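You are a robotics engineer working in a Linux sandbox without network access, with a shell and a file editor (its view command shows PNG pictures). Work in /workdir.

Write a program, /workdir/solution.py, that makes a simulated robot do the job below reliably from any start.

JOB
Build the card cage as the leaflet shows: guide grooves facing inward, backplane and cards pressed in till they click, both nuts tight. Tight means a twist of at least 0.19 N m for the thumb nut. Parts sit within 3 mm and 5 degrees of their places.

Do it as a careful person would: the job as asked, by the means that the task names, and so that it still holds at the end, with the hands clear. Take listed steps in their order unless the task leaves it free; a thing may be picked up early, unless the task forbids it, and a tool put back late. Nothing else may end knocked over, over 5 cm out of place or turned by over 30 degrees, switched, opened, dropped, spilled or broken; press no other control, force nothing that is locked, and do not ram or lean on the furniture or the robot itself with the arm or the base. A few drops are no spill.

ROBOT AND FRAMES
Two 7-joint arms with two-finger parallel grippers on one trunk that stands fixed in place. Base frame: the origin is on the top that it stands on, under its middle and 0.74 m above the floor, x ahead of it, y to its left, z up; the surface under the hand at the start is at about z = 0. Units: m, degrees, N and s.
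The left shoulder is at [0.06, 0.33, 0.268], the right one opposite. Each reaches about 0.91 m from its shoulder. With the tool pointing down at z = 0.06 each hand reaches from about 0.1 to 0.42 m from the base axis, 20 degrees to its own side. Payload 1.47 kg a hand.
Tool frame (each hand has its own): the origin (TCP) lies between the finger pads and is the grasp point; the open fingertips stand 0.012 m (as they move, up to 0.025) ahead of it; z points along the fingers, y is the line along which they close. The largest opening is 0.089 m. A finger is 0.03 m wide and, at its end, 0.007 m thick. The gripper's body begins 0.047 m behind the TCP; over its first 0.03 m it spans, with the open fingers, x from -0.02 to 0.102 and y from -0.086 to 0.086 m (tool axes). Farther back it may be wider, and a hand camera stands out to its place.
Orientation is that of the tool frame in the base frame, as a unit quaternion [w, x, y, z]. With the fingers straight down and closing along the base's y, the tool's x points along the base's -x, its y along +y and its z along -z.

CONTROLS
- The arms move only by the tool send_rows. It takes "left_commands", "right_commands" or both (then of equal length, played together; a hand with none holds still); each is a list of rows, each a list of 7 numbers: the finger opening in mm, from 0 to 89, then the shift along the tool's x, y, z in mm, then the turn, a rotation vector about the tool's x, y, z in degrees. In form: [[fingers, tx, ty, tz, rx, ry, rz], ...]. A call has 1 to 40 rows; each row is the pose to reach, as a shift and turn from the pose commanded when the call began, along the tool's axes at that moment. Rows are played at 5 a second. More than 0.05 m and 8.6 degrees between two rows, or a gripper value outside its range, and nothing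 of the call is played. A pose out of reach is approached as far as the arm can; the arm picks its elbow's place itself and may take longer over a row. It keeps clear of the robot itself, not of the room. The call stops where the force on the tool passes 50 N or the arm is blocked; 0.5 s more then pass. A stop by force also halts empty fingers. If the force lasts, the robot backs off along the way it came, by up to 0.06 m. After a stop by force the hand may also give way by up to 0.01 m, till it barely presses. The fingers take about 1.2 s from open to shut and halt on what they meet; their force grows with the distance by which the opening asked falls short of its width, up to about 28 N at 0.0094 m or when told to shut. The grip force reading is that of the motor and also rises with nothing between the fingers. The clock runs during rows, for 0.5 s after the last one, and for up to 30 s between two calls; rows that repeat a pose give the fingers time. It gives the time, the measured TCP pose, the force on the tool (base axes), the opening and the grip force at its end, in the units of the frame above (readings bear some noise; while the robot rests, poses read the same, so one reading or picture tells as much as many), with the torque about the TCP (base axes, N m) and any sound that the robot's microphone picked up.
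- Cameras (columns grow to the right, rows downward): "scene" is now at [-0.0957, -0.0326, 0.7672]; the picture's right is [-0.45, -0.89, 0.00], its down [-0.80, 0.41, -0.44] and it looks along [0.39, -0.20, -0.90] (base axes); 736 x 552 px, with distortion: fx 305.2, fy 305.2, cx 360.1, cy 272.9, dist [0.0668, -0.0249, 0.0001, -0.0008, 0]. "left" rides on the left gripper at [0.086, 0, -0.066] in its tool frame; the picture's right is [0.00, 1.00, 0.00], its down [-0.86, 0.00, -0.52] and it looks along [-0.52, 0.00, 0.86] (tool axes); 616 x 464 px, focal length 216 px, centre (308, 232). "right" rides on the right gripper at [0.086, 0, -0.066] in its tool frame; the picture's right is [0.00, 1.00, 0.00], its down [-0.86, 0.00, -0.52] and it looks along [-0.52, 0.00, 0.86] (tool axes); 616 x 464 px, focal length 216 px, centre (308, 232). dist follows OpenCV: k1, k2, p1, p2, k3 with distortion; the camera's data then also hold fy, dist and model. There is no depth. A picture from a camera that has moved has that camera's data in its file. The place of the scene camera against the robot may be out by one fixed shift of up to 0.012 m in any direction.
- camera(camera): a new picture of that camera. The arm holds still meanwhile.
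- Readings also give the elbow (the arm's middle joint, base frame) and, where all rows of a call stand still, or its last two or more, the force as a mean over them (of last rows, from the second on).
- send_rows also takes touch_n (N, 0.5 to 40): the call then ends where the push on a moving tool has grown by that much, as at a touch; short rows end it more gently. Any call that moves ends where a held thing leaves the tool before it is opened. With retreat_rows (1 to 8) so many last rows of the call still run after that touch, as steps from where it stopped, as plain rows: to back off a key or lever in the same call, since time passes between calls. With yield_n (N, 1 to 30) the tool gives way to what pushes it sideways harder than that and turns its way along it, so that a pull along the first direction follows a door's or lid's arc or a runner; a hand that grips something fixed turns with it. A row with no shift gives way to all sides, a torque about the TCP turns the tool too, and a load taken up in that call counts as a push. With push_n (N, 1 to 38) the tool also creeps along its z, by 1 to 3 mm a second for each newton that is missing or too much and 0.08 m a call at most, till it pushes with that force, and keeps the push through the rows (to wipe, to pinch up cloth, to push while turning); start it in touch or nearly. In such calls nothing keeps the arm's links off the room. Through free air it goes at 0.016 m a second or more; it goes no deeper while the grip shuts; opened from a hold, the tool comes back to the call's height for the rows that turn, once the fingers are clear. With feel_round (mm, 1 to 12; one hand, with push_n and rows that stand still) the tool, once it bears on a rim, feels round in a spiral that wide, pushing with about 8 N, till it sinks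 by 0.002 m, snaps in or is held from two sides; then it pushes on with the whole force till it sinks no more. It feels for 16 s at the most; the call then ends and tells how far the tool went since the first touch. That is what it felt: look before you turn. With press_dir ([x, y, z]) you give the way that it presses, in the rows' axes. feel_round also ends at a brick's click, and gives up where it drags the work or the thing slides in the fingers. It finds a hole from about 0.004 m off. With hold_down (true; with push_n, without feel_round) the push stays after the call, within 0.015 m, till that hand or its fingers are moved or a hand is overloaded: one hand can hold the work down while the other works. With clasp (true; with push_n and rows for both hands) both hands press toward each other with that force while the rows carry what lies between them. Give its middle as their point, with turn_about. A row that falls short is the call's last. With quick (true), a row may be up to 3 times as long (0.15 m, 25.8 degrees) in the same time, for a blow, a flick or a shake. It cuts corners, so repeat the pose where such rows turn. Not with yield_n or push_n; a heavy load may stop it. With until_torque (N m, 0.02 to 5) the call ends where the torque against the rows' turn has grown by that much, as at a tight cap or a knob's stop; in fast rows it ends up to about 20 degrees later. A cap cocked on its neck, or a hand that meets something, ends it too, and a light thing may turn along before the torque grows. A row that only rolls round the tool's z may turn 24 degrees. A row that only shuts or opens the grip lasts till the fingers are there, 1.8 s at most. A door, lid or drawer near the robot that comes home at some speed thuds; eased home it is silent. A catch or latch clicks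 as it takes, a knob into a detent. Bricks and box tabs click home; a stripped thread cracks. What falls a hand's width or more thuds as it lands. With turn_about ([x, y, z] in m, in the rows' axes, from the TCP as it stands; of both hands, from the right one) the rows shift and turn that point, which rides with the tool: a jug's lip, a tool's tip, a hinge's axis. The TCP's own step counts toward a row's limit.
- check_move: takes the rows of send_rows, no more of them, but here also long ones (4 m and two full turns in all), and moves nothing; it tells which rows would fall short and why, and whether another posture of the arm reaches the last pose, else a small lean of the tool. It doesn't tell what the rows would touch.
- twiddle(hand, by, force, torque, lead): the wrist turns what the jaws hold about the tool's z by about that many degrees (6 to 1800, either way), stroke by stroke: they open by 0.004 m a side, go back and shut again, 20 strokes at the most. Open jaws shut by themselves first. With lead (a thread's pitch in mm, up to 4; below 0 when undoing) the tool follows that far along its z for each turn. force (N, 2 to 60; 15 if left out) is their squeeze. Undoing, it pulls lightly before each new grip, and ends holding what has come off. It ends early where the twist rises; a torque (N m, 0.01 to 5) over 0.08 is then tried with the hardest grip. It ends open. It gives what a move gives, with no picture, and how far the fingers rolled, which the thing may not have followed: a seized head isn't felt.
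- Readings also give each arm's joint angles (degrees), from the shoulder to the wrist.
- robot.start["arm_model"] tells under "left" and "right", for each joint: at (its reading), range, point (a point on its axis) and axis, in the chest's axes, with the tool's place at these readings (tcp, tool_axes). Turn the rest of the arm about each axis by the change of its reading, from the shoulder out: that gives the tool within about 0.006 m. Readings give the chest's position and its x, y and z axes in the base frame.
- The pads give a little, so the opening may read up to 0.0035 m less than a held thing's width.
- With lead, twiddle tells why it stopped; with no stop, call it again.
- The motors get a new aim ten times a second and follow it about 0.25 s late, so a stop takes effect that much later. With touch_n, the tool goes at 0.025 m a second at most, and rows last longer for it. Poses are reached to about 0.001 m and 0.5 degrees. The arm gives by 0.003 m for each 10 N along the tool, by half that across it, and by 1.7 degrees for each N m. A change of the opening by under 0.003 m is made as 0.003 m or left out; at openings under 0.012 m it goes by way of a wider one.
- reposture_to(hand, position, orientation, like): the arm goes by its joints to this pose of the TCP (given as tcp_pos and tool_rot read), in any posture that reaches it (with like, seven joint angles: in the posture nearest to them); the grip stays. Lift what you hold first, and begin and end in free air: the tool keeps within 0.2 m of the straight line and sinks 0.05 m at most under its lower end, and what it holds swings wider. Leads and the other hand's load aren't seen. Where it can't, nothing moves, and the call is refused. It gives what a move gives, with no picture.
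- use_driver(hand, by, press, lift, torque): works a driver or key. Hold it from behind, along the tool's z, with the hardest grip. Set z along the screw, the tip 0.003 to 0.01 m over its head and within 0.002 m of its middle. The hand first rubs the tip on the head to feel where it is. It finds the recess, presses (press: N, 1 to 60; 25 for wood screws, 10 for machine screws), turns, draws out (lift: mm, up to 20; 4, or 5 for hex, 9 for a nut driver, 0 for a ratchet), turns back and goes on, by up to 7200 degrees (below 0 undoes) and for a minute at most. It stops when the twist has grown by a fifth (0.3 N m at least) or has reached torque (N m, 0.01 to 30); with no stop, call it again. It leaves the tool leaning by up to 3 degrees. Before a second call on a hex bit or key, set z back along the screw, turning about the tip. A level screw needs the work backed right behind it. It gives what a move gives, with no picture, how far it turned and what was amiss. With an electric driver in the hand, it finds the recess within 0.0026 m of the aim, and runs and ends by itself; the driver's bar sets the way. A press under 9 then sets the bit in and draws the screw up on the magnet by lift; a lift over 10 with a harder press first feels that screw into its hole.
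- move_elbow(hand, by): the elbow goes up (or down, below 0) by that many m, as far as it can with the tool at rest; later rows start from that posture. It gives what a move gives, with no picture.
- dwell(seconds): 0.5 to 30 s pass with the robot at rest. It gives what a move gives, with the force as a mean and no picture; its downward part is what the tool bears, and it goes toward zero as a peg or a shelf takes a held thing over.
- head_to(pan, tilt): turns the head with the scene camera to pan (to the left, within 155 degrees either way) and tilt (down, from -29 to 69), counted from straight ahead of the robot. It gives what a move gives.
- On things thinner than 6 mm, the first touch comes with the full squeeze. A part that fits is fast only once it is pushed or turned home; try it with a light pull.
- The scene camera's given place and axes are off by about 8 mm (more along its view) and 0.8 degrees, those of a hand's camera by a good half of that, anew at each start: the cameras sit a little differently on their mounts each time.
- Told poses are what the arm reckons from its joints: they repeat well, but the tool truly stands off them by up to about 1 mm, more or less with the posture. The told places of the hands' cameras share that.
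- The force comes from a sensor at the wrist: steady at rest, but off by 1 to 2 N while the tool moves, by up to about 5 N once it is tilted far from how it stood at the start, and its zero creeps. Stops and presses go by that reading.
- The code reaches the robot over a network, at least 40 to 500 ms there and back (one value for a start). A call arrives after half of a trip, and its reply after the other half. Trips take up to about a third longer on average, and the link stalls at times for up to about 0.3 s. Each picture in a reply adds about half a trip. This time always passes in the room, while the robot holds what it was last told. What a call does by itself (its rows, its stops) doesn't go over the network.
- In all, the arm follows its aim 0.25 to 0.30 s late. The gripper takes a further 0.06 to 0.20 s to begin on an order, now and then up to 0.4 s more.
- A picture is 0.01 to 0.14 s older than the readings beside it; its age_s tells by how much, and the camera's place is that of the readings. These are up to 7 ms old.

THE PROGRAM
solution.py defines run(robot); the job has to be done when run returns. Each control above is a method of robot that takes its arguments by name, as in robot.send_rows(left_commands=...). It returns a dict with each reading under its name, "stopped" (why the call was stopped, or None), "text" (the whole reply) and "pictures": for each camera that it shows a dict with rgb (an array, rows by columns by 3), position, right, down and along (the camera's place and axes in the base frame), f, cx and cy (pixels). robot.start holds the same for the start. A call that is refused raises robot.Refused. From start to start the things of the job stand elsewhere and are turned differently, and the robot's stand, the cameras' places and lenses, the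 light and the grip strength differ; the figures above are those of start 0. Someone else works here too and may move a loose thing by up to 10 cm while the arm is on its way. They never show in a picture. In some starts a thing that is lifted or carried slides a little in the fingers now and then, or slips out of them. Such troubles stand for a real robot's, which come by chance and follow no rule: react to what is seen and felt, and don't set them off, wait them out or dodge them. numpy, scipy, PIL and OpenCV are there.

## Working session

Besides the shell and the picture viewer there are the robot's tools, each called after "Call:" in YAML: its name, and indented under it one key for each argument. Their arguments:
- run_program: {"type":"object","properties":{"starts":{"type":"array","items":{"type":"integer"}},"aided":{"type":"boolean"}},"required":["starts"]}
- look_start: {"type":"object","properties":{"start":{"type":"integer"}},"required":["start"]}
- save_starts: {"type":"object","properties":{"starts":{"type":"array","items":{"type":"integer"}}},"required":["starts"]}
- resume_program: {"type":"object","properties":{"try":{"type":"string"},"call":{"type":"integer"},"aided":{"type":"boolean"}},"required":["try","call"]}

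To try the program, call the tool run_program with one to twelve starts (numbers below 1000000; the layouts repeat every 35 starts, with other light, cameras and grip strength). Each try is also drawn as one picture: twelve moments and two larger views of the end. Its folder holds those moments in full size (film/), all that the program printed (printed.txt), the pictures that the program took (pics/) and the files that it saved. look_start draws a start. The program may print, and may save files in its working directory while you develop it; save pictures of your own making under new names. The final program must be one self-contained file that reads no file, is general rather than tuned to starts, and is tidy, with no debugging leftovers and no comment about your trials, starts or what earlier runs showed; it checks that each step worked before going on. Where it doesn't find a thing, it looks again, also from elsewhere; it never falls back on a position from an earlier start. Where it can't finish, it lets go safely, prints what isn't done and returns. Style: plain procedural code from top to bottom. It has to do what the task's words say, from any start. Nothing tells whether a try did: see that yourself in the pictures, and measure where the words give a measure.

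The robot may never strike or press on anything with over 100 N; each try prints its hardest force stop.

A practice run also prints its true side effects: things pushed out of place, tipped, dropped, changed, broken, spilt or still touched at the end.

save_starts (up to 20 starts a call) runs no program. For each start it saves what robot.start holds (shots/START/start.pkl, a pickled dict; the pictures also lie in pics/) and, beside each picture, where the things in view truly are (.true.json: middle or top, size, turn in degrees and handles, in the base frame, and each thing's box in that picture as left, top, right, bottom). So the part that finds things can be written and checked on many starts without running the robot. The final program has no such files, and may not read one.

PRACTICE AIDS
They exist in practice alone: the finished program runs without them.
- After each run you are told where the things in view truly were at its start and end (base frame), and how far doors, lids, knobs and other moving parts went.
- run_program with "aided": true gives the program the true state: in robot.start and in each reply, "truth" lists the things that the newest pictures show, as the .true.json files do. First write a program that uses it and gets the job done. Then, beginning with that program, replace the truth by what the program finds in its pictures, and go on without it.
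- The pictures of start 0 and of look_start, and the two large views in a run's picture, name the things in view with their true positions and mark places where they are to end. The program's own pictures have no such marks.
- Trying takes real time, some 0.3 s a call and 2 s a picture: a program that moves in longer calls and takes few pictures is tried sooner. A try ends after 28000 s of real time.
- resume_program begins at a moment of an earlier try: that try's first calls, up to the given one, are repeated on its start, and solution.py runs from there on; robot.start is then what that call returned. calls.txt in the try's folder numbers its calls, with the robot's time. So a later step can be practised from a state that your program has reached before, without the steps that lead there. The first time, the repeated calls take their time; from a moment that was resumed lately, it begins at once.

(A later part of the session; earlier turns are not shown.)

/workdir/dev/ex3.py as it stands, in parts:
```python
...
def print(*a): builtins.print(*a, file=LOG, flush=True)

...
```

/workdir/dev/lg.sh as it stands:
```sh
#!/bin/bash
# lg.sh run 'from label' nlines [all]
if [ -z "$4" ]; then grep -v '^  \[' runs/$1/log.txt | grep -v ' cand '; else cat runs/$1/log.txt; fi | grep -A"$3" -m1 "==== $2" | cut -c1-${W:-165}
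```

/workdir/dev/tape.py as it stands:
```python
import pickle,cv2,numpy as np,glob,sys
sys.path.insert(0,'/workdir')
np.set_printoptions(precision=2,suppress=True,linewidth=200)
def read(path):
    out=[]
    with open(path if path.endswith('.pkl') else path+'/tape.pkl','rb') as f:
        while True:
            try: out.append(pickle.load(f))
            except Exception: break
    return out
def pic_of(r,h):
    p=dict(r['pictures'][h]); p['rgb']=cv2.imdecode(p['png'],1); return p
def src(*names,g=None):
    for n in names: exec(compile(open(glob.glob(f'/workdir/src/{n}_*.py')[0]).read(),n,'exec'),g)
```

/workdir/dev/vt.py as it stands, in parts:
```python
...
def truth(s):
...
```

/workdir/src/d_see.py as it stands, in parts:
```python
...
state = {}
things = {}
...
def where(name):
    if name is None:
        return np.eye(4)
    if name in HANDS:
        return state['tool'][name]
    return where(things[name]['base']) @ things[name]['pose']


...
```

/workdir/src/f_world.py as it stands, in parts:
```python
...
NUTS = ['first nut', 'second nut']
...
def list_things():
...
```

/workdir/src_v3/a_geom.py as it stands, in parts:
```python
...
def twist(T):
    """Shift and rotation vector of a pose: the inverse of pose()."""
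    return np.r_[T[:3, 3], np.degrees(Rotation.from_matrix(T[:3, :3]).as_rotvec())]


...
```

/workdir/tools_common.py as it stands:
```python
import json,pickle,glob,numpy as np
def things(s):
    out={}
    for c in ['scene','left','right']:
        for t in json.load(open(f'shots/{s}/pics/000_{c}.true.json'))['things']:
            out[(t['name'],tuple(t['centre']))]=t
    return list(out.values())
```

```bash
cd /workdir && W=200 dev/lg.sh 023_start55 'first nut' 60; ls runs/023_start55; cat dev/t_plan.py
```

```text
==== first nut at call 534
PLAN first nut left 23 [  -0.     -1.36   30.08 -122.05  122.05   10.68] (668.9, -74.5) (287.3, -35.4) 
   refit first nut 1.0 [ 0.29 -2.18 -0.28  0.02  0.01 -0.03] TRUE-EST [309.4 113.9   0.1] yaw -134.1 tilt 0
   refit first nut 0.96 [ 0.11  0.19 -0.1   0.    0.   -0.02] TRUE-EST [309.2 113.9   0.2] yaw -134.1 tilt 0
   refit cage 0.6 [ 0.17  0.2  -0.15  0.   -0.    0.07] TRUE-EST [-0.4 -0.3 -0.5] yaw -0.5 tilt 0
   load TRUE-EST [-230.1   58.9 -149.7] yaw -103.5 tilt 0
   refit cage 0.55 [ 0.11 -0.18 -0.64 -0.    0.    0.03] TRUE-EST [-0.5 -0.1  0.2] yaw -0.5 tilt 0
   load TRUE-EST [-229.6   58.9 -140.7] yaw -103.5 tilt 0
   let in first nut (0.0, 0.0) [-0.01 -0.46 11.93  0.01  0.01  0.06]
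   refit cage 0.56 [-0.1  -0.19  0.03  0.   -0.    0.01] TRUE-EST [-0.4  0.   0.1] yaw -0.6 tilt 0
   load TRUE-EST [-229.3   58.3 -140.5] yaw -103.6 tilt 0
   let in first nut (0.0, 0.0) [0.44 0.14 5.3  0.01 0.01 0.06]
   refit cage 0.57 [ 0.05 -0.06  0.1  -0.   -0.   -0.06] TRUE-EST [-0.4  0.1  0.1] yaw -0.5 tilt 0
   rider first nut 0.95 [ 0.44 -0.26 -0.83 -0.34  0.06  0.01] TRUE-EST [-230.    59.3 -121.5] yaw -103.5 tilt 0
TWIST first nut left 2.6666666666666665 (287.1, -35.5)
   refit cage 0.61 [0.1  0.04 0.42 0.   0.   0.15] TRUE-EST [-0.5  0.1 -0.4] yaw -0.6 tilt 0
   nut height 116.78450704940398
   nut height 111.78484278961106
   nut height 112.18328152526259
   refit cage 0.61 [-0.22  0.04  0.68  0.    0.    0.07] TRUE-EST [-0.3  0.  -1. ] yaw -0.7 tilt 0
   rider first nut 0.91 [0.17 0.02 1.19 0.   0.   0.  ] TRUE-EST [-229.7   58.8 -115.4] yaw -103.7 tilt 0
==== second nut at call 570
TROUBLE second nut no hand can bring the second nut to its seat
TROUBLE second nut no hand can bring the second nut to its seat
TROUBLE second nut no hand can bring the second nut to its seat
TROUBLE second nut no hand can bring the second nut to its seat
TROUBLE second nut no hand can bring the second nut to its seat
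TROUBLE second nut no hand can bring the second nut to its seat
TROUBLE second nut no hand can bring the second nut to its seat
cpu 134.100730079
calls.txt
film
film.png
log.txt
pics
printed.txt
snap_102.pkl
snap_119.pkl
snap_136.pkl
snap_153.pkl
snap_170.pkl
snap_187.pkl
snap_204.pkl
snap_221.pkl
snap_238.pkl
snap_259.pkl
snap_280.pkl
snap_306.pkl
snap_327.pkl
snap_45.pkl
snap_534.pkl
snap_570.pkl
solution.py
tape.pkl
import sys; sys.path.insert(0,'/workdir/dev')
from vt import *
W=pickle.load(open('dev/W010.pkl','rb'))
def setup(s):
    reset(); list_things(); tr=truth(s); state['parked']={'right'}; state['home']=tr['cage'][:3,3]
    for n in ('cage','holder','rack','bar'): put(n,tr[n])
    put('backplane',tr['board'])
    for n,x in zip(('green','yellow','red','blue'),RACK_SLOTS): things[n+' card']['pose']=pose(x,0,4)
    if s in W: put('leaflet',W[s]['leaflet'])
    N=tr['nuts']+[W[s][n] for n in NUTS if s in W and W[s][n][2,3]>-100 and all(np.linalg.norm(W[s][n][:2,3]-T[:2,3])>20 for T in tr['nuts'])]
    for n,T in zip(NUTS,N): put(n,pose(*T[:2,3]))
    return len(N)
def lean_of(G): return int(round(np.degrees(np.arcsin(-G[2,0]))))
if __name__=='__main__':
  for s in [int(a) for a in sys.argv[1:]] or range(35):
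    nn=setup(s); out=[]; t0=time.time()
    state['mat']=np.ones((350,200))
    w=plan_shift()
    if w: put('cage',moved(where('cage'),w[2])); out.append(f'SHIFT {w[0]} {w[2].round(0)}')
    for n in ['backplane']+GUIDES+CARDS+['bar']+NUTS[:nn]:
        tag=''
        try:
            choose_way(n); w=state['way']
            if 'relay' in w:
                tag=f"R({w['hand'][0]}>{w['goal'][0,3]:.0f},{w['goal'][1,3]:.0f})"; put(n,w['goal']); state['parked']=set(HANDS)-{w['hand']}; choose_way(n); w=state['way']
        except RuntimeError: out.append(f'{kind(n)[:2]}:FAIL'); put(n,where('cage')@seats(n)[0],'cage'); continue
        p=(w['cost'],w['hand'],w['start'],w['grip'],w['goal']); state['parked']=set(HANDS)-{p[1]}; put(n,p[4],'cage'); things[n]['seated']=True; l=lean_of(p[3])
        if n in NUTS: tag+=f'T{plan_twist(n)[0]:.0f}'
        out.append((kind(n)[:2]+':' if n in('backplane','guide 1','red card','bar','first nut') else '')+tag+p[1][0]+('y' if abs(p[3][1,1])>0.7 else '')+(f'@{p[3][1,3]:.0f}' if n=='bar' and abs(p[3][1,3])>25 else '')+(f'{l:+d}' if l else '')+(f'[{p[0]:.0f}]' if p[0]>25 else ''))
    print(s,' '.join(out),f'{time.time()-t0:.0f}s',flush=True)
```

```bash
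cd /workdir && W=200 dev/lg.sh 023_start58 'second nut' 70 all
```

```text
==== second nut at call 367
PLAN second nut right 0 [  0.     0.    27.85 127.28 127.28  -0.  ] (444.8, -3.3) (553.7, 48.0) 
  [368] 709s repo r  p=[ 504.4 -354.3  173.7] F=[0.2, 0.9, 0.0] M=[-0.14, 0.04, 0.01] g=37.4  
  [369] camera right 
   refit second nut 1.0 [ 0.06  0.05  0.16  0.03 -0.02  0.05] TRUE-EST [ 0.3 -0.1 -0.1] yaw -102.9 tilt 0
  [370] 711s send r  p=[ 503.8 -355.7  173.7] F=[0.2, 0.7, 0.3] M=[-0.11, 0.04, 0.01] g=37.4  
  [371] 712s send r  p=[ 503.7 -355.6   50.6] F=[0.4, 0.7, 0.3] M=[-0.12, 0.07, 0.01] g=37.4  
  [372] camera right 
   refit second nut 0.91 [-0.14 -0.09  0.39 -0.    0.    0.  ] TRUE-EST [ 0.4 -0.  -0.5] yaw -102.9 tilt 0
  [373] 715s send r {'touch_n': 5} p=[ 503.7 -355.8   28.2] F=[0.2, 0.7, 0.5] M=[-0.1, 0.04, 0.01] g=37.4  
  [374] 716s send r  p=[ 503.8 -355.7   28.4] F=[0.2, 0.7, 0.6] M=[-0.11, 0.02, 0.01] g=24.4  
  [375] 718s send r  p=[ 504.1 -355.6  178. ] F=[0.4, 0.8, -0.1] M=[-0.14, 0.06, 0.0] g=24.4  
  [376] 720s repo r  p=[429.7  81.4 177.3] F=[0.4, 0.8, -0.1] M=[-0.13, 0.06, 0.01] g=24.4  
  [377] camera right 
   refit cage 0.6 [ 0.34  0.73  0.16 -0.   -0.   -0.22] TRUE-EST [-0.3 -0.7 -1.8] yaw 0.4 tilt 0
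   load TRUE-EST [ 0.2  0.5 -0.9] yaw -102.9 tilt 1
  [378] 721s send r  p=[430.8  81.6 177.7] F=[0.2, 1.0, -0.5] M=[-0.16, 0.03, 0.0] g=24.4  
  [379] 723s send r  p=[430.8  81.5 168.7] F=[0.1, 0.9, -0.3] M=[-0.15, 0.03, 0.01] g=24.4  
  [380] camera right 
   refit cage 0.53 [-0.09 -0.05 -1.7  -0.    0.    0.1 ] TRUE-EST [-0.2 -0.6 -0.1] yaw 0.3 tilt 0
   load TRUE-EST [-0.  -0.1 -1.1] yaw -102.8 tilt 1
  [381] 724s send r {'touch_n': 3.5} p=[431.   81.8 157.1] F=[0.3, 0.7, 0.7] M=[-0.12, 0.05, 0.0] g=24.4 STOP stopped in row 2 (right hand): the force on the tool changed by as much as was asked; the 
   let in second nut (0.0, 0.0) [-0.02  0.36 14.36 -0.04 -0.06  0.07]
  [382] 726s send r  p=[430.7  81.6 206.1] F=[0.1, 0.9, -0.2] M=[-0.14, 0.01, 0.01] g=24.4  
  [383] camera right 
  [384] 727s send r  p=[430.7  81.4 166.4] F=[0.0, 0.7, -0.4] M=[-0.12, 0.01, 0.0] g=24.4  
  [385] camera right 
   refit cage 0.53 [ 0.05 -0.01  0.59  0.    0.    0.04] TRUE-EST [-0.3 -0.6 -0.7] yaw 0.2 tilt 0
   load TRUE-EST [-0.1  0.3 -0.7] yaw -102.8 tilt 1
  [386] 729s send r {'touch_n': 3.5} p=[431.4  82.1 156.9] F=[0.0, 0.7, 0.7] M=[-0.13, 0.03, 0.01] g=24.4 STOP stopped in row 2 (right hand): the force on the tool changed by as much as was asked; the
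   let in second nut (0.0, 0.0) [ 0.09  0.8  13.57 -0.04 -0.06  0.03]
  [387] 731s send r  p=[430.2  80.6 206.8] F=[0.1, 1.0, 0.1] M=[-0.16, 0.02, 0.0] g=24.4  
  [388] camera right 
  [389] 732s send r  p=[429.8  80.9 167.4] F=[0.3, 0.8, -0.4] M=[-0.12, 0.04, 0.01] g=24.4  
  [390] camera right 
   refit cage 0.59 [ 0.12  0.04  0.44 -0.   -0.   -0.03] TRUE-EST [-0.4 -0.7 -1.1] yaw 0.3 tilt 0
   load TRUE-EST [-0.  -0.2 -0.5] yaw -102.8 tilt 1
  [391] 734s send r {'touch_n': 3.5} p=[430.7  80.9 155.2] F=[0.0, 0.7, -0.1] M=[-0.11, 0.0, 0.01] g=24.4 STOP stopped in row 2 (right hand): the force on the tool changed by as much as was asked; the
   let in second nut (0.0, 1.0) [ 0.34 -1.65 11.43 -0.04 -0.06  0.06]
  [392] 735s send r  p=[431.6  82.8 208.9] F=[0.1, 0.9, -0.3] M=[-0.16, 0.02, -0.01] g=24.4  
  [393] camera right 
  [394] 737s send r  p=[431.3  82.5 168.9] F=[0.1, 0.8, 0.0] M=[-0.12, 0.01, 0.01] g=24.4  
  [395] camera right 
   refit cage 0.53 [-0.01  0.02 -0.7   0.    0.    0.08] TRUE-EST [-0.4 -0.7 -0.4] yaw 0.2 tilt 0
   load TRUE-EST [ 0.3  0.5 -1.3] yaw -102.8 tilt 1
  [396] 739s send r {'touch_n': 3.5} p=[430.4  81.2 155.5] F=[0.0, 0.8, -0.2] M=[-0.13, 0.01, 0.01] g=24.4 STOP stopped in row 2 (right hand): the force on the tool changed by as much as was asked; th
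   let in second nut (0.0, -1.0) [ 0.09  0.31 12.44 -0.04 -0.06 -0.02]
  [397] 740s send r  p=[430.4  81.4 206.8] F=[0.0, 0.8, -0.3] M=[-0.13, 0.01, 0.01] g=24.4  
  [398] camera right 
  [399] 742s send r  p=[430.6  82.4 167.7] F=[0.2, 0.6, -0.3] M=[-0.11, 0.03, 0.0] g=24.4  
  [400] camera right 
   refit cage 0.52 [-0.12 -0.07 -0.33 -0.    0.   -0.05] TRUE-EST [-0.3 -0.6 -0.1] yaw 0.2 tilt 0
   load TRUE-EST [ 0.2  0.2 -0.4] yaw -102.8 tilt 1
  [401] 743s send r {'touch_n': 3.5} p=[430.8  80.9 155.3] F=[-0.4, 0.5, -0.3] M=[-0.12, 0.03, 0.0] g=24.4 STOP stopped in row 2 (right hand): the force on the tool changed by as much as was asked; th
   let in second nut (1.0, 0.0) [-0.74 -0.31 12.57  0.29  0.42  0.03]
  [402] 745s send r  p=[431.7  81.6 207.1] F=[0.2, 0.7, -0.4] M=[-0.11, 0.05, 0.01] g=24.4  
  [403] camera right 
  [404] 746s send r  p=[431.6  82.3 167.5] F=[0.1, 0.5, -0.2] M=[-0.09, 0.01, 0.01] g=24.4  
  [405] camera right 
   refit cage 0.52 [-0.02 -0.04  0.18  0.   -0.    0.01] TRUE-EST [-0.2 -0.6 -0.2] yaw 0.2 tilt 0
   load TRUE-EST [-0.1  0.4 -0.9] yaw -102.8 tilt 2
  [406] 748s send r {'touch_n': 3.5} p=[431.2  83.6 156.6] F=[-0.1, 0.5, 0.6] M=[-0.12, -0.01, 0.0] g=24.4 STOP stopped in row 2 (right hand): the force on the tool changed by as much as was asked; th
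   let in second nut (-1.0, 0.0) [-0.1   1.83 13.69  0.07 -0.11  0.03]
  [407] 750s send r  p=[429.3  81.5 206.4] F=[0.2, 0.8, -0.5] M=[-0.13, 0.05, 0.0] g=24.4  
  [408] camera right 
  [409] 751s send r  p=[430.   80.9 166.7] F=[0.2, 0.6, 0.0] M=[-0.1, 0.03, 0.0] g=24.4  
  [410] camera right 
   refit cage 0.54 [ 0.16  0.03  0.41  0.   -0.   -0.02] TRUE-EST [-0.4 -0.6 -0.7] yaw 0.2 tilt 0
   load TRUE-EST [-0.2 -0.3 -1.1] yaw -102.8 tilt 2
  [411] 753s send r {'touch_n': 3.5} p=[432.7  80.9 156.5] F=[0.0, 0.6, 1.0] M=[-0.14, 0.03, 0.01] g=24.4 STOP stopped in row 2 (right hand): the force on the tool changed by as much as was asked; the
   let in second nut (1.3, 1.3) [ 0.47 -0.5  13.18  0.07 -0.11  0.04]
```

```bash
cd /workdir && grep -h -B3 'let in .* nut' runs/02[23]_start*/log.txt | grep -E 'let in|refit cage|load' | cut -c1-150 | head -0; python3 - <<'E'
import glob,re
for d in sorted(glob.glob('/workdir/runs/02[023]_start*')):
    try: L=[l for l in open(d+'/log.txt').read().split('\n') if not l.startswith('  [')]
    except: continue
    for i,l in enumerate(L):
        if 'let in' in l and 'nut' in l:
            ld=[x for x in L[max(0,i-4):i] if x.startswith('   load')][-1]; cg=[x for x in L[max(0,i-6):i] if 'refit cage' in x][-1]
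            print(d[-7:], l[10:75],'| load',ld[17:36],'| cage',cg.split()[2],cg.split('TRUE-EST')[1][:30] if 'TRUE' in cg else '')
E
```

```text
start39 first nut (0.0, 0.0) [ 0.18 -0.22  6.18 -0.05 -0.11  0.12] | load [-492.7  104.  -138 | cage 0.67  [-0.5 -0.1 -0.1] yaw 0.0 tilt
start39 second nut (0.0, 0.0) [ 0.32 -0.09  5.81 -0.06  0.04 -0.15] | load [ 0.4 -0.  -0.1] ya | cage 0.62  [ 0.  -0.3 -0.3] yaw 0.2 tilt
start40 first nut (0.0, 0.0) [-0.13 -0.35  6.27 -0.11  0.04 -0.29] | load [0.4 0.1 0.3] yaw - | cage 0.69  [-0.5  0.1  0.3] yaw 0.1 tilt
start40 second nut (0.0, 0.0) [-0.34 -0.36  5.65 -0.14  0.05  0.19] | load [ 180.3 -103.7  -24 | cage 0.68  [-0.3  0.2  0.3] yaw 0.4 tilt
start42 first nut (0.0, 0.0) [ 0.06  0.19  5.44  0.2  -0.02 -0.14] | load [-0.3  0.3  0.9] ya | cage 0.71  [-0.9  1.3 -0.3] yaw -0.1 til
start42 second nut (0.0, 0.0) [ 0.1   0.25  5.88 -0.   -0.14  0.15] | load [ 105.5 -179.3  -25 | cage 0.68  [-0.5 -0.5 -0.6] yaw 0.8 tilt
start44 first nut (0.0, 0.0) [ 0.2   0.02  5.39  0.19 -0.1   0.15] | load [-572.2    9.8 -138 | cage 0.63  [-0.6  0.8 -0.3] yaw -0.3 til
start44 second nut (0.0, 0.0) [-0.37 -0.03  5.73  0.08 -0.06  0.23] | load [ 0.5 -0.   0.6] ya | cage 0.68  [-0.5  0.4 -0.3] yaw -0.4 til
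start45 first nut (0.0, 0.0) [-0.39  0.26  5.89  0.05  0.04  0.09] | load [ 273.8 -135.  -139 | cage 0.68  [ 0.4  0.5 -0.5] yaw -0.5 til
start45 second nut (0.0, 0.0) [-0.08 -0.13  5.73 -0.01 -0.11  0.09] | load [-0.5  0.3  0.3] ya | cage 0.66  [ 0.5 -0.3 -0.2] yaw -0.1 til
start46 first nut (0.0, 0.0) [-0.29 -0.12  5.55  0.07  0.12 -0.06] | load [-309.1   55.1 -139 | cage 0.67  [-0.3  0.1 -0.4] yaw -0.2 til
start46 second nut (0.0, 0.0) [ 0.46 -0.18  6.84  0.16  0.02 -0.16] | load [ 0.4  0.1 -0.1] ya | cage 0.72  [ 0.1 -0.3  0.3] yaw -0.2 til
start47 first nut (0.0, 0.0) [-0.05 -0.56  5.4   0.04  0.04 -0.13] | load [-0.3 -0.4  0.5] ya | cage 0.63  [ 0.8  0.8 -0.4] yaw -0.1 til
start47 second nut (0.0, 0.0) [-0.55 -0.45  6.35 -0.2   0.02  0.01] | load [178.8 103.5 -22.8] | cage 0.56  [ 1.8 -0.3  0.3] yaw 0.1 tilt
start48 first nut (0.0, 0.0) [-0.17 -0.39  5.5  -0.18 -0.06  0.13] | load [0.4 0.8 0.6] yaw - | cage 0.7  [-0.3 -0.5 -0.3] yaw 0.2 tilt
start48 second nut (0.0, 0.0) [-0.02  0.11  5.87 -0.19 -0.17 -0.02] | load [179.9 103.8 -24.6] | cage 0.73  [-0.2 -0.5 -0.3] yaw 0.2 tilt
start49 first nut (0.0, 0.0) [ 0.05 -0.12  5.71 -0.18 -0.11 -0.11] | load [-0.  -0.4  0.2] ya | cage 0.62  [ 0.5 -0.1 -0.2] yaw -0.2 til
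start49 second nut (0.0, 0.0) [-0.06  0.4   5.47 -0.2  -0.02 -0.11] | load [-0.4 -0.4  0.2] ya | cage 0.61  [ 0.6 -0.2 -0.5] yaw -0.2 til
start51 first nut (0.0, 0.0) [ 0.06 -0.26  5.55  0.02  0.04  0.19] | load [0.2 0.1 0.2] yaw - | cage 0.61  [ 0.   0.3 -0.3] yaw -0.2 til
start51 second nut (0.0, 0.0) [-0.03  0.11  6.8   0.06  0.1  -0.08] | load [ 0.3  0.5 -0.9] ya | cage 0.77  [-0.1  0.2 -0.5] yaw -0.3 til
start52 first nut (0.0, 0.0) [-0.09  0.3   6.29  0.06 -0.12 -0.19] | load [-0.2 -0.3 -0.4] ya | cage 0.66  [ 0.2  0.5 -0.1] yaw -0.1 til
start52 second nut (0.0, 0.0) [ 0.27 -0.42  5.66 -0.01 -0.1   0.05] | load [  0.2 206.9 -24.8] | cage 0.62  [ 0.3  0.5 -0.6] yaw 0.0 tilt
start53 first nut (0.0, 0.0) [ 0.02 -0.1   5.98 -0.   -0.06 -0.  ] | load [-291.9  -92.2 -139 | cage 0.68  [-0.3 -0.1 -0.2] yaw 0.5 tilt
start53 second nut (0.0, 0.0) [-0.21  0.4   6.36  0.16 -0.09  0.16] | load [-0.4  0.1  0. ] ya | cage 0.62  [-0.2 -0.1  0.1] yaw 0.5 tilt
start54 first nut (0.0, 0.0) [-0.01  0.56 12.39  0.2  -0.04 -0.14] | load [-0.5 -0.4  0. ] ya | cage 0.72  [-0.5  0.8 -0.7] yaw 0.6 tilt
start54 first nut (0.0, 0.0) [-0.22 -0.48  5.88 -0.37  0.13  0.38] | load [-0.2  0.1 -0.4] ya | cage 0.7  [-0.4  0.8 -0.6] yaw 0.7 tilt
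start54 second nut (0.0, 0.0) [ 0.06 -0.23 11.47  0.27 -0.02  0.01] | load [ -0.7 207.8 -26.3] | cage 0.68  [-0.2  0.  -1. ] yaw 0.8 tilt
start54 second nut (0.0, 0.0) [ 0.34  0.22  4.91 -0.43 -0.03 -0.12] | load [ -1.  207.4 -24. ] | cage 0.66  [-0.4 -0.1 -1.2] yaw 0.7 tilt
start55 first nut (0.0, 0.0) [-0.01 -0.46 11.93  0.01  0.01  0.06] | load [-229.6   58.9 -140 | cage 0.55  [-0.5 -0.1  0.2] yaw -0.5 til
start55 first nut (0.0, 0.0) [0.44 0.14 5.3  0.01 0.01 0.06] | load [-229.3   58.3 -140 | cage 0.56  [-0.4  0.   0.1] yaw -0.6 til
start56 first nut (0.0, 0.0) [-0.35 -0.05  5.38  0.02  0.24  0.01] | load [-360.5 -124.  -139 | cage 0.68  [-0.3 -0.1 -0.2] yaw -0.4 til
start56 second nut (0.0, 0.0) [ 0.09  0.07  6.07  0.01 -0.17  0.13] | load [ 0.2 -0.3  0.3] ya | cage 0.69  [ 0.2 -0.4  0.3] yaw -0.1 til
start57 first nut (0.0, 0.0) [-0.34  0.26  6.22 -0.01 -0.03 -0.03] | load [0.6 0.3 0. ] yaw 1 | cage 0.67  [-0.4  0.8  0.1] yaw -0.1 til
start57 second nut (0.0, 0.0) [-0.29 -0.57  5.35  0.04 -0.21  0.18] | load [207.8  -0.2 -24.7] | cage 0.67  [-0.  -0.   0.4] yaw 0.2 tilt
start58 first nut (0.0, 0.0) [ 0.04 -0.4   8.21  0.13 -0.2  -0.14] | load [ 358.7 -301.8 -141 | cage 0.53  [-0.1  0.1 -0.7] yaw 0.2 tilt
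start58 second nut (0.0, 0.0) [-0.02  0.36 14.36 -0.04 -0.06  0.07] | load [-0.  -0.1 -1.1] ya | cage 0.53  [-0.2 -0.6 -0.1] yaw 0.3 tilt
start58 second nut (0.0, 0.0) [ 0.09  0.8  13.57 -0.04 -0.06  0.03] | load [-0.1  0.3 -0.7] ya | cage 0.53  [-0.3 -0.6 -0.7] yaw 0.2 tilt
start58 second nut (0.0, 1.0) [ 0.34 -1.65 11.43 -0.04 -0.06  0.06] | load [-0.  -0.2 -0.5] ya | cage 0.59  [-0.4 -0.7 -1.1] yaw 0.3 tilt
start58 second nut (0.0, -1.0) [ 0.09  0.31 12.44 -0.04 -0.06 -0.02] | load [ 0.3  0.5 -1.3] ya | cage 0.53  [-0.4 -0.7 -0.4] yaw 0.2 tilt
start58 second nut (1.0, 0.0) [-0.74 -0.31 12.57  0.29  0.42  0.03] | load [ 0.2  0.2 -0.4] ya | cage 0.52  [-0.3 -0.6 -0.1] yaw 0.2 tilt
start58 second nut (-1.0, 0.0) [-0.1   1.83 13.69  0.07 -0.11  0.03] | load [-0.1  0.4 -0.9] ya | cage 0.52  [-0.2 -0.6 -0.2] yaw 0.2 tilt
start58 second nut (1.3, 1.3) [ 0.47 -0.5  13.18  0.07 -0.11  0.04] | load [-0.2 -0.3 -1.1] ya | cage 0.54  [-0.4 -0.6 -0.7] yaw 0.2 tilt
start58 second nut (-1.3, -1.3) [-0.47  0.26 13.82 -0.04 -0.06 -0.5 ] | load [ 0.   0.8 -0.8] ya | cage 0.52  [-0.3 -0.6 -0.1] yaw 0.2 tilt
start58 second nut (1.3, -1.3) [ 0.66 -0.63 13.5  -0.19 -0.12 -0.02] | load [-0.1 -0.4 -0.9] ya | cage 0.53  [-0.5 -0.6 -0.4] yaw 0.2 tilt
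start58 second nut (-1.3, 1.3) [-0.55  0.1  13.67  0.05  0.15  0.1 ] | load [-0.1  0.4 -0.3] ya | cage 0.51  [-0.4 -0.6  0. ] yaw 0.2 tilt
start58 second nut (0.0, 0.0) [ 0.   -1.08  5.03 -0.05  0.19  0.19] | load [ 0.2 -0.3 -0.5] ya | cage 0.61  [-0.4 -0.5 -1.5] yaw 0.3 tilt
start59 first nut (0.0, 0.0) [ 0.14 -0.13  5.79  0.03 -0.02  0.04] | load [0.3 0.4 0. ] yaw - | cage 0.77  [ 0.3  0.5 -0.4] yaw 0.1 tilt
start59 second nut (0.0, 0.0) [ 0.13 -0.29  5.47  0.12 -0.03 -0.14] | load [-0.2  0.6 -0.5] ya | cage 0.63  [ 0.3 -0.  -0.8] yaw 0.2 tilt
start61 first nut (0.0, 0.0) [ 0.42  0.05  6.15  0.23 -0.04  0.02] | load [ 0.4 -0.1  0.6] ya | cage 0.75  [ 0.1 -0.1 -0.4] yaw 0.1 tilt
start61 second nut (0.0, 0.0) [-0.31 -0.7   6.99 -0.16 -0.18  0.07] | load [  0.7 208.3 -23.4] | cage 0.59  [0.2 0.1 0.2] yaw 0.1 tilt 0
start62 first nut (0.0, 0.0) [ 0.17 -0.14  6.83 -0.24  0.12 -0.08] | load [ 0.2 -0.2 -1. ] ya | cage 0.7  [ 0.   0.4 -0.3] yaw 0.2 tilt
start62 second nut (0.0, 0.0) [-0.2  -0.09  6.44 -0.14  0.14 -0.02] | load [-179.2 -104.1  -24 | cage 0.61  [0.2 0.1 0.1] yaw 0.2 tilt 0
start63 first nut (0.0, 0.0) [-0.11 -0.58  5.7  -0.03 -0.02 -0.17] | load [ 0.1  1.  -0.1] ya | cage 0.65  [ 0.3 -0.5 -0.7] yaw 0.1 tilt
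start63 second nut (0.0, 0.0) [-0.07 -0.06  5.98  0.06  0.22 -0.09] | load [ 181.  -104.6  -23 | cage 0.73  [-0.2  0.2 -0.3] yaw 0.4 tilt
start65 first nut (0.0, 0.0) [-0.07  0.52  5.51  0.08 -0.14 -0.19] | load [-0.2 -0.3  0. ] ya | cage 0.56  [ 1.  -0.6 -0.5] yaw -0.4 til
start65 second nut (0.0, 0.0) [-0.15 -0.77 11.43 -0.14 -0.   -0.03] | load [ 178.8 -104.4  -25 | cage 0.69  [ 0.7  0.5 -0.5] yaw -0.2 til
start65 second nut (0.0, 0.0) [ 0.08 -0.17  8.49  0.2   0.01  0.1 ] | load [ 179.1 -105.2  -24 | cage 0.71  [ 0.7  0.7 -0.5] yaw -0.1 til
```

```bash
cd /workdir && W=200 dev/lg.sh 023_start58 'second nut' 200 | tail -50
```

```text
PLAN second nut right 0 [  0.     0.    27.85 127.28 127.28  -0.  ] (444.8, -3.3) (553.7, 48.0) 
   refit second nut 1.0 [ 0.06  0.05  0.16  0.03 -0.02  0.05] TRUE-EST [ 0.3 -0.1 -0.1] yaw -102.9 tilt 0
   refit second nut 0.91 [-0.14 -0.09  0.39 -0.    0.    0.  ] TRUE-EST [ 0.4 -0.  -0.5] yaw -102.9 tilt 0
   refit cage 0.6 [ 0.34  0.73  0.16 -0.   -0.   -0.22] TRUE-EST [-0.3 -0.7 -1.8] yaw 0.4 tilt 0
   load TRUE-EST [ 0.2  0.5 -0.9] yaw -102.9 tilt 1
   refit cage 0.53 [-0.09 -0.05 -1.7  -0.    0.    0.1 ] TRUE-EST [-0.2 -0.6 -0.1] yaw 0.3 tilt 0
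   load TRUE-EST [-0.  -0.1 -1.1] yaw -102.8 tilt 1
   let in second nut (0.0, 0.0) [-0.02  0.36 14.36 -0.04 -0.06  0.07]
   refit cage 0.53 [ 0.05 -0.01  0.59  0.    0.    0.04] TRUE-EST [-0.3 -0.6 -0.7] yaw 0.2 tilt 0
   load TRUE-EST [-0.1  0.3 -0.7] yaw -102.8 tilt 1
   let in second nut (0.0, 0.0) [ 0.09  0.8  13.57 -0.04 -0.06  0.03]
   refit cage 0.59 [ 0.12  0.04  0.44 -0.   -0.   -0.03] TRUE-EST [-0.4 -0.7 -1.1] yaw 0.3 tilt 0
   load TRUE-EST [-0.  -0.2 -0.5] yaw -102.8 tilt 1
   let in second nut (0.0, 1.0) [ 0.34 -1.65 11.43 -0.04 -0.06  0.06]
   refit cage 0.53 [-0.01  0.02 -0.7   0.    0.    0.08] TRUE-EST [-0.4 -0.7 -0.4] yaw 0.2 tilt 0
   load TRUE-EST [ 0.3  0.5 -1.3] yaw -102.8 tilt 1
   let in second nut (0.0, -1.0) [ 0.09  0.31 12.44 -0.04 -0.06 -0.02]
   refit cage 0.52 [-0.12 -0.07 -0.33 -0.    0.   -0.05] TRUE-EST [-0.3 -0.6 -0.1] yaw 0.2 tilt 0
   load TRUE-EST [ 0.2  0.2 -0.4] yaw -102.8 tilt 1
   let in second nut (1.0, 0.0) [-0.74 -0.31 12.57  0.29  0.42  0.03]
   refit cage 0.52 [-0.02 -0.04  0.18  0.   -0.    0.01] TRUE-EST [-0.2 -0.6 -0.2] yaw 0.2 tilt 0
   load TRUE-EST [-0.1  0.4 -0.9] yaw -102.8 tilt 2
   let in second nut (-1.0, 0.0) [-0.1   1.83 13.69  0.07 -0.11  0.03]
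   refit cage 0.54 [ 0.16  0.03  0.41  0.   -0.   -0.02] TRUE-EST [-0.4 -0.6 -0.7] yaw 0.2 tilt 0
   load TRUE-EST [-0.2 -0.3 -1.1] yaw -102.8 tilt 2
   let in second nut (1.3, 1.3) [ 0.47 -0.5  13.18  0.07 -0.11  0.04]
   refit cage 0.52 [-0.09  0.   -0.55 -0.    0.    0.03] TRUE-EST [-0.3 -0.6 -0.1] yaw 0.2 tilt 0
   load TRUE-EST [ 0.   0.8 -0.8] yaw -103.3 tilt 2
   let in second nut (-1.3, -1.3) [-0.47  0.26 13.82 -0.04 -0.06 -0.5 ]
   refit cage 0.53 [ 0.23 -0.04  0.32 -0.    0.    0.03] TRUE-EST [-0.5 -0.6 -0.4] yaw 0.2 tilt 0
   load TRUE-EST [-0.1 -0.4 -0.9] yaw -102.8 tilt 2
   let in second nut (1.3, -1.3) [ 0.66 -0.63 13.5  -0.19 -0.12 -0.02]
   refit cage 0.51 [-0.1   0.08 -0.47  0.    0.   -0.01] TRUE-EST [-0.4 -0.6  0. ] yaw 0.2 tilt 0
   load TRUE-EST [-0.1  0.4 -0.3] yaw -102.8 tilt 2
   let in second nut (-1.3, 1.3) [-0.55  0.1  13.67  0.05  0.15  0.1 ]
TROUBLE second nut the second nut does not go in
   refit cage 0.61 [-0.41 -0.14  1.7   0.   -0.   -0.17] TRUE-EST [-0.  -0.5 -1.7] yaw 0.4 tilt 0
   load TRUE-EST [ 0.  -0.1  0.3] yaw -103.8 tilt 2
   refit cage 0.61 [ 0.35  0.05 -0.16 -0.    0.    0.08] TRUE-EST [-0.4 -0.5 -1.5] yaw 0.3 tilt 0
   load TRUE-EST [ 0.2 -0.3 -0.5] yaw -103.9 tilt 2
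   let in second nut (0.0, 0.0) [ 0.   -1.08  5.03 -0.05  0.19  0.19]
   refit cage 0.58 [-0.16 -0.17 -0.13  0.   -0.    0.03] TRUE-EST [-0.2 -0.4 -1.4] yaw 0.3 tilt 0
   rider second nut 0.96 [ 0.23 -0.01  0.48  0.01 -0.03  0.01] TRUE-EST [ 0.1 -0.4 -2.4] yaw -107.7 tilt 0
TWIST second nut right 2.666666666666676 (554.1, 48.0)
   refit cage 0.64 [ 0.03 -0.25  0.35 -0.    0.   -0.11] TRUE-EST [-0.2 -0.1 -1.7] yaw 0.4 tilt 0
   nut height 117.33396193491552
   nut height 112.73011618627208
   refit cage 0.58 [-0.63 -0.02  0.09  0.   -0.    0.04] TRUE-EST [ 0.4 -0.1 -1.8] yaw 0.3 tilt 0
   rider second nut 0.94 [-0.13  0.09  2.3  -0.   -0.   -0.  ] TRUE-EST [-0.4 -0.5 -1.8] yaw -170.7 tilt 0
cpu 40.128603020999996
```

```bash
cd /workdir && python3 dev/t_plan.py 20; cat > /tmp/b1.py <<'E'
import sys; sys.path.insert(0,'/workdir/dev')
from vt import *
np.set_printoptions(precision=1,suppress=True,linewidth=200)
def load(run,call):
    st,th=pickle.load(open(f'/workdir/runs/{run}/snap_{call}.pkl','rb'))
    list_things(); state.update(st)
    for n,t in th.items(): things.setdefault(n,{}).update(t)
for c in (45,534,570):
    load('023_start55',c)
    print(c,[(n,twist(where(n))[[0,1,5]]) for n in ('cage','bar',*NUTS,'backplane')])
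print([twist(T)[:2] for T in truth(20)['nuts']])
E
python3 /tmp/b1.py; grep -v '^  \[' runs/023_start55/log.txt | head -50 | cut -c1-150
```

```text
20 ba:l gu:l l l l l l l l ca:l l r r ba:r-10 nu:T3r+10 2s
45 [('cage', array([266.7,  59. , -91.4])), ('bar', array([110.4, 142.3, 150.2])), ('first nut', array([ 239.3, -314.5,    0.1])), ('second nut', array([130. ,  -3.7,  -0.1])), ('backplane', array([384.5, 515.2, 148. ]))]
534 [('cage', array([263.1,  59.8, -90.6])), ('bar', array([293.1,  59.5,  -0.6])), ('first nut', array([ 239.3, -314.5,    0.1])), ('second nut', array([130. ,  -3.7,  -0.1])), ('backplane', array([263.1,  59.8, -90.6]))]
570 [('cage', array([263. ,  59.7, -90.3])), ('bar', array([293. ,  59.5,  -0.3])), ('first nut', array([293.6, 163.7,  59.7])), ('second nut', array([130. ,  -3.7,  -0.1])), ('backplane', array([263. ,  59.7, -90.3]))]
[array([ 241., -314.])]
   cand rack [ 347.65 -151.8   -90.26] 0.91 0.44
   cand holder [374.83 345.8   90.16] 0.77 0.72
   cand holder [375.07 305.83  90.18] 0.66 0.56
   cand cage [261.61  57.7  -90.66] 0.92 0.69
   cand cage [261.19  57.85  89.45] 0.92 0.64
   cand cage [261.93  97.78 -90.68] 0.87 0.26
   cand cage [261.94  97.82  89.34] 0.87 0.27
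   cand cage [260.86  18.57 -90.55] 0.81 0.27
   cand backplane [385.03 516.2  -31.89] 0.92 0.59
   cand backplane [385.25 516.11 148.13] 0.91 0.71
   cand rack [ 345.83 -151.75  -90.79] 0.92 0.67
   cand holder [374.74 344.55  90.03] 0.75 0.75
   cand cage [262.13  98.61 -90.73] 0.87 0.29
   cand cage [262.11  98.61  89.27] 0.87 0.3
   cand backplane [384.52 515.2  148.01] 0.91 0.84
   cand backplane [384.48 515.27 -32.04] 0.91 0.67
   cand leaflet [513.2  -40.14 -83.1 ] 0.94 0.95
   cand bar [110.38 142.27 150.23] 0.88 0.9
   cand first nut [ 239.28 -314.47    0.13] 0.98 0.8
   cand first nut [130.    -3.66  -0.07] 0.95 0.71
   cand second nut [130.    -3.66  -0.07] 0.95 0.71
survey: missing ['cage'] mounts [array([ 2.69,  1.41,  1.87, -0.17, -0.06, -0.38]), array([ -4.53,  -0.07, -13.26,   0.05,   0.04,   0.2 ])]
   cand cage [266.68  59.04 -91.4 ] 0.9 0.6
   cand cage [266.57  58.99  88.54] 0.9 0.46
   cand cage [267.52 100.09 -91.43] 0.87 0.17
   cand cage [267.51 100.39  88.66] 0.87 0.17
   cand cage [268.28 139.75 -91.08] 0.8 0.15
==== backplane at call 45
PLAN backplane left 13 [ -20.     -6.     28.49 -127.28  127.28    0.  ] (373.6, 29.7) (340.7, -52.7) 
   refit backplane 0.9 [-0.37 -0.34  2.2  -0.65 -0.19  0.21] TRUE-EST [-0.1  0.3  0.9] yaw -0.2 tilt 0
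   refit backplane 0.05 [ 3.05  1.54 -1.68 -0.    0.   -0.01] TRUE-EST [ 57.6 -33.    2.5] yaw -0.2 tilt 0
TROUBLE backplane the backplane is not where it was
   cand backplane [344.95 582.46 148.17] 0.97 0.84
   cand backplane [344.94 582.54 -31.83] 0.97 0.63
PLAN backplane left 7 [  20.      9.     28.49 -127.28  127.28    0.  ] (380.7, 41.5) (340.7, -52.7) 
   refit backplane 0.87 [-0.09 -0.05  1.99 -0.52 -0.24  0.03] TRUE-EST [-0.2  0.4  0.7] yaw -0.2 tilt 0
   refit backplane 0.89 [ 1.04 -0.46  0.5  -0.    0.    0.19] TRUE-EST [-1.2  0.9  0.2] yaw -0.4 tilt 0
   refit cage 0.91 [-0.23 -3.65 -4.54 -0.07  0.25  0.85] TRUE-EST [-0.7 -0.   0.3] yaw -0.5 tilt 0
   load TRUE-EST [ 0.1 -0.7  0.2] yaw -0.5 tilt 0
   refit cage 0.79 [-0.57  0.57 -0.28 -0.   -0.    0.06] TRUE-EST [-0.1 -0.6  0.5] yaw -0.5 tilt 0
   load TRUE-EST [-0.1 -0.6 -0.4] yaw -0.4 tilt 0
   let in backplane (0.0, 0.0) [ 0.13  0.1   1.74 -0.04  0.    0.03]
   press 10 [ 0.43  0.04  1.55 -0.16 -0.    0.03]
   press 18 [ 0.53  0.14  1.45 -0.16 -0.    0.03]
   press 24 [-0.02 -0.26  0.59 -0.16  0.11  0.03]
   refit cage 0.75 [-0.2   0.12  0.09 -0.   -0.    0.03] TRUE-EST [ 0.1 -0.7  0.4] yaw -0.5 tilt 0
   rider backplane 0.76 [ 0.04 -0.17  0.17 -0.41 -0.4  -0.16] TRUE-EST [ 0.1 -0.6 -0.2] yaw -0.4 tilt 0
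==== guide 1 at call 102
PLAN guide 1 left 5 [  -0.     -0.     91.93 -127.28  127.28    0.  ] (292.3, -8.9) (331.5, -39.4) 
   refit holder 0.92 [ 0.19 -0.73  1.23 -0.14 -0.03 -0.1 ] 
```

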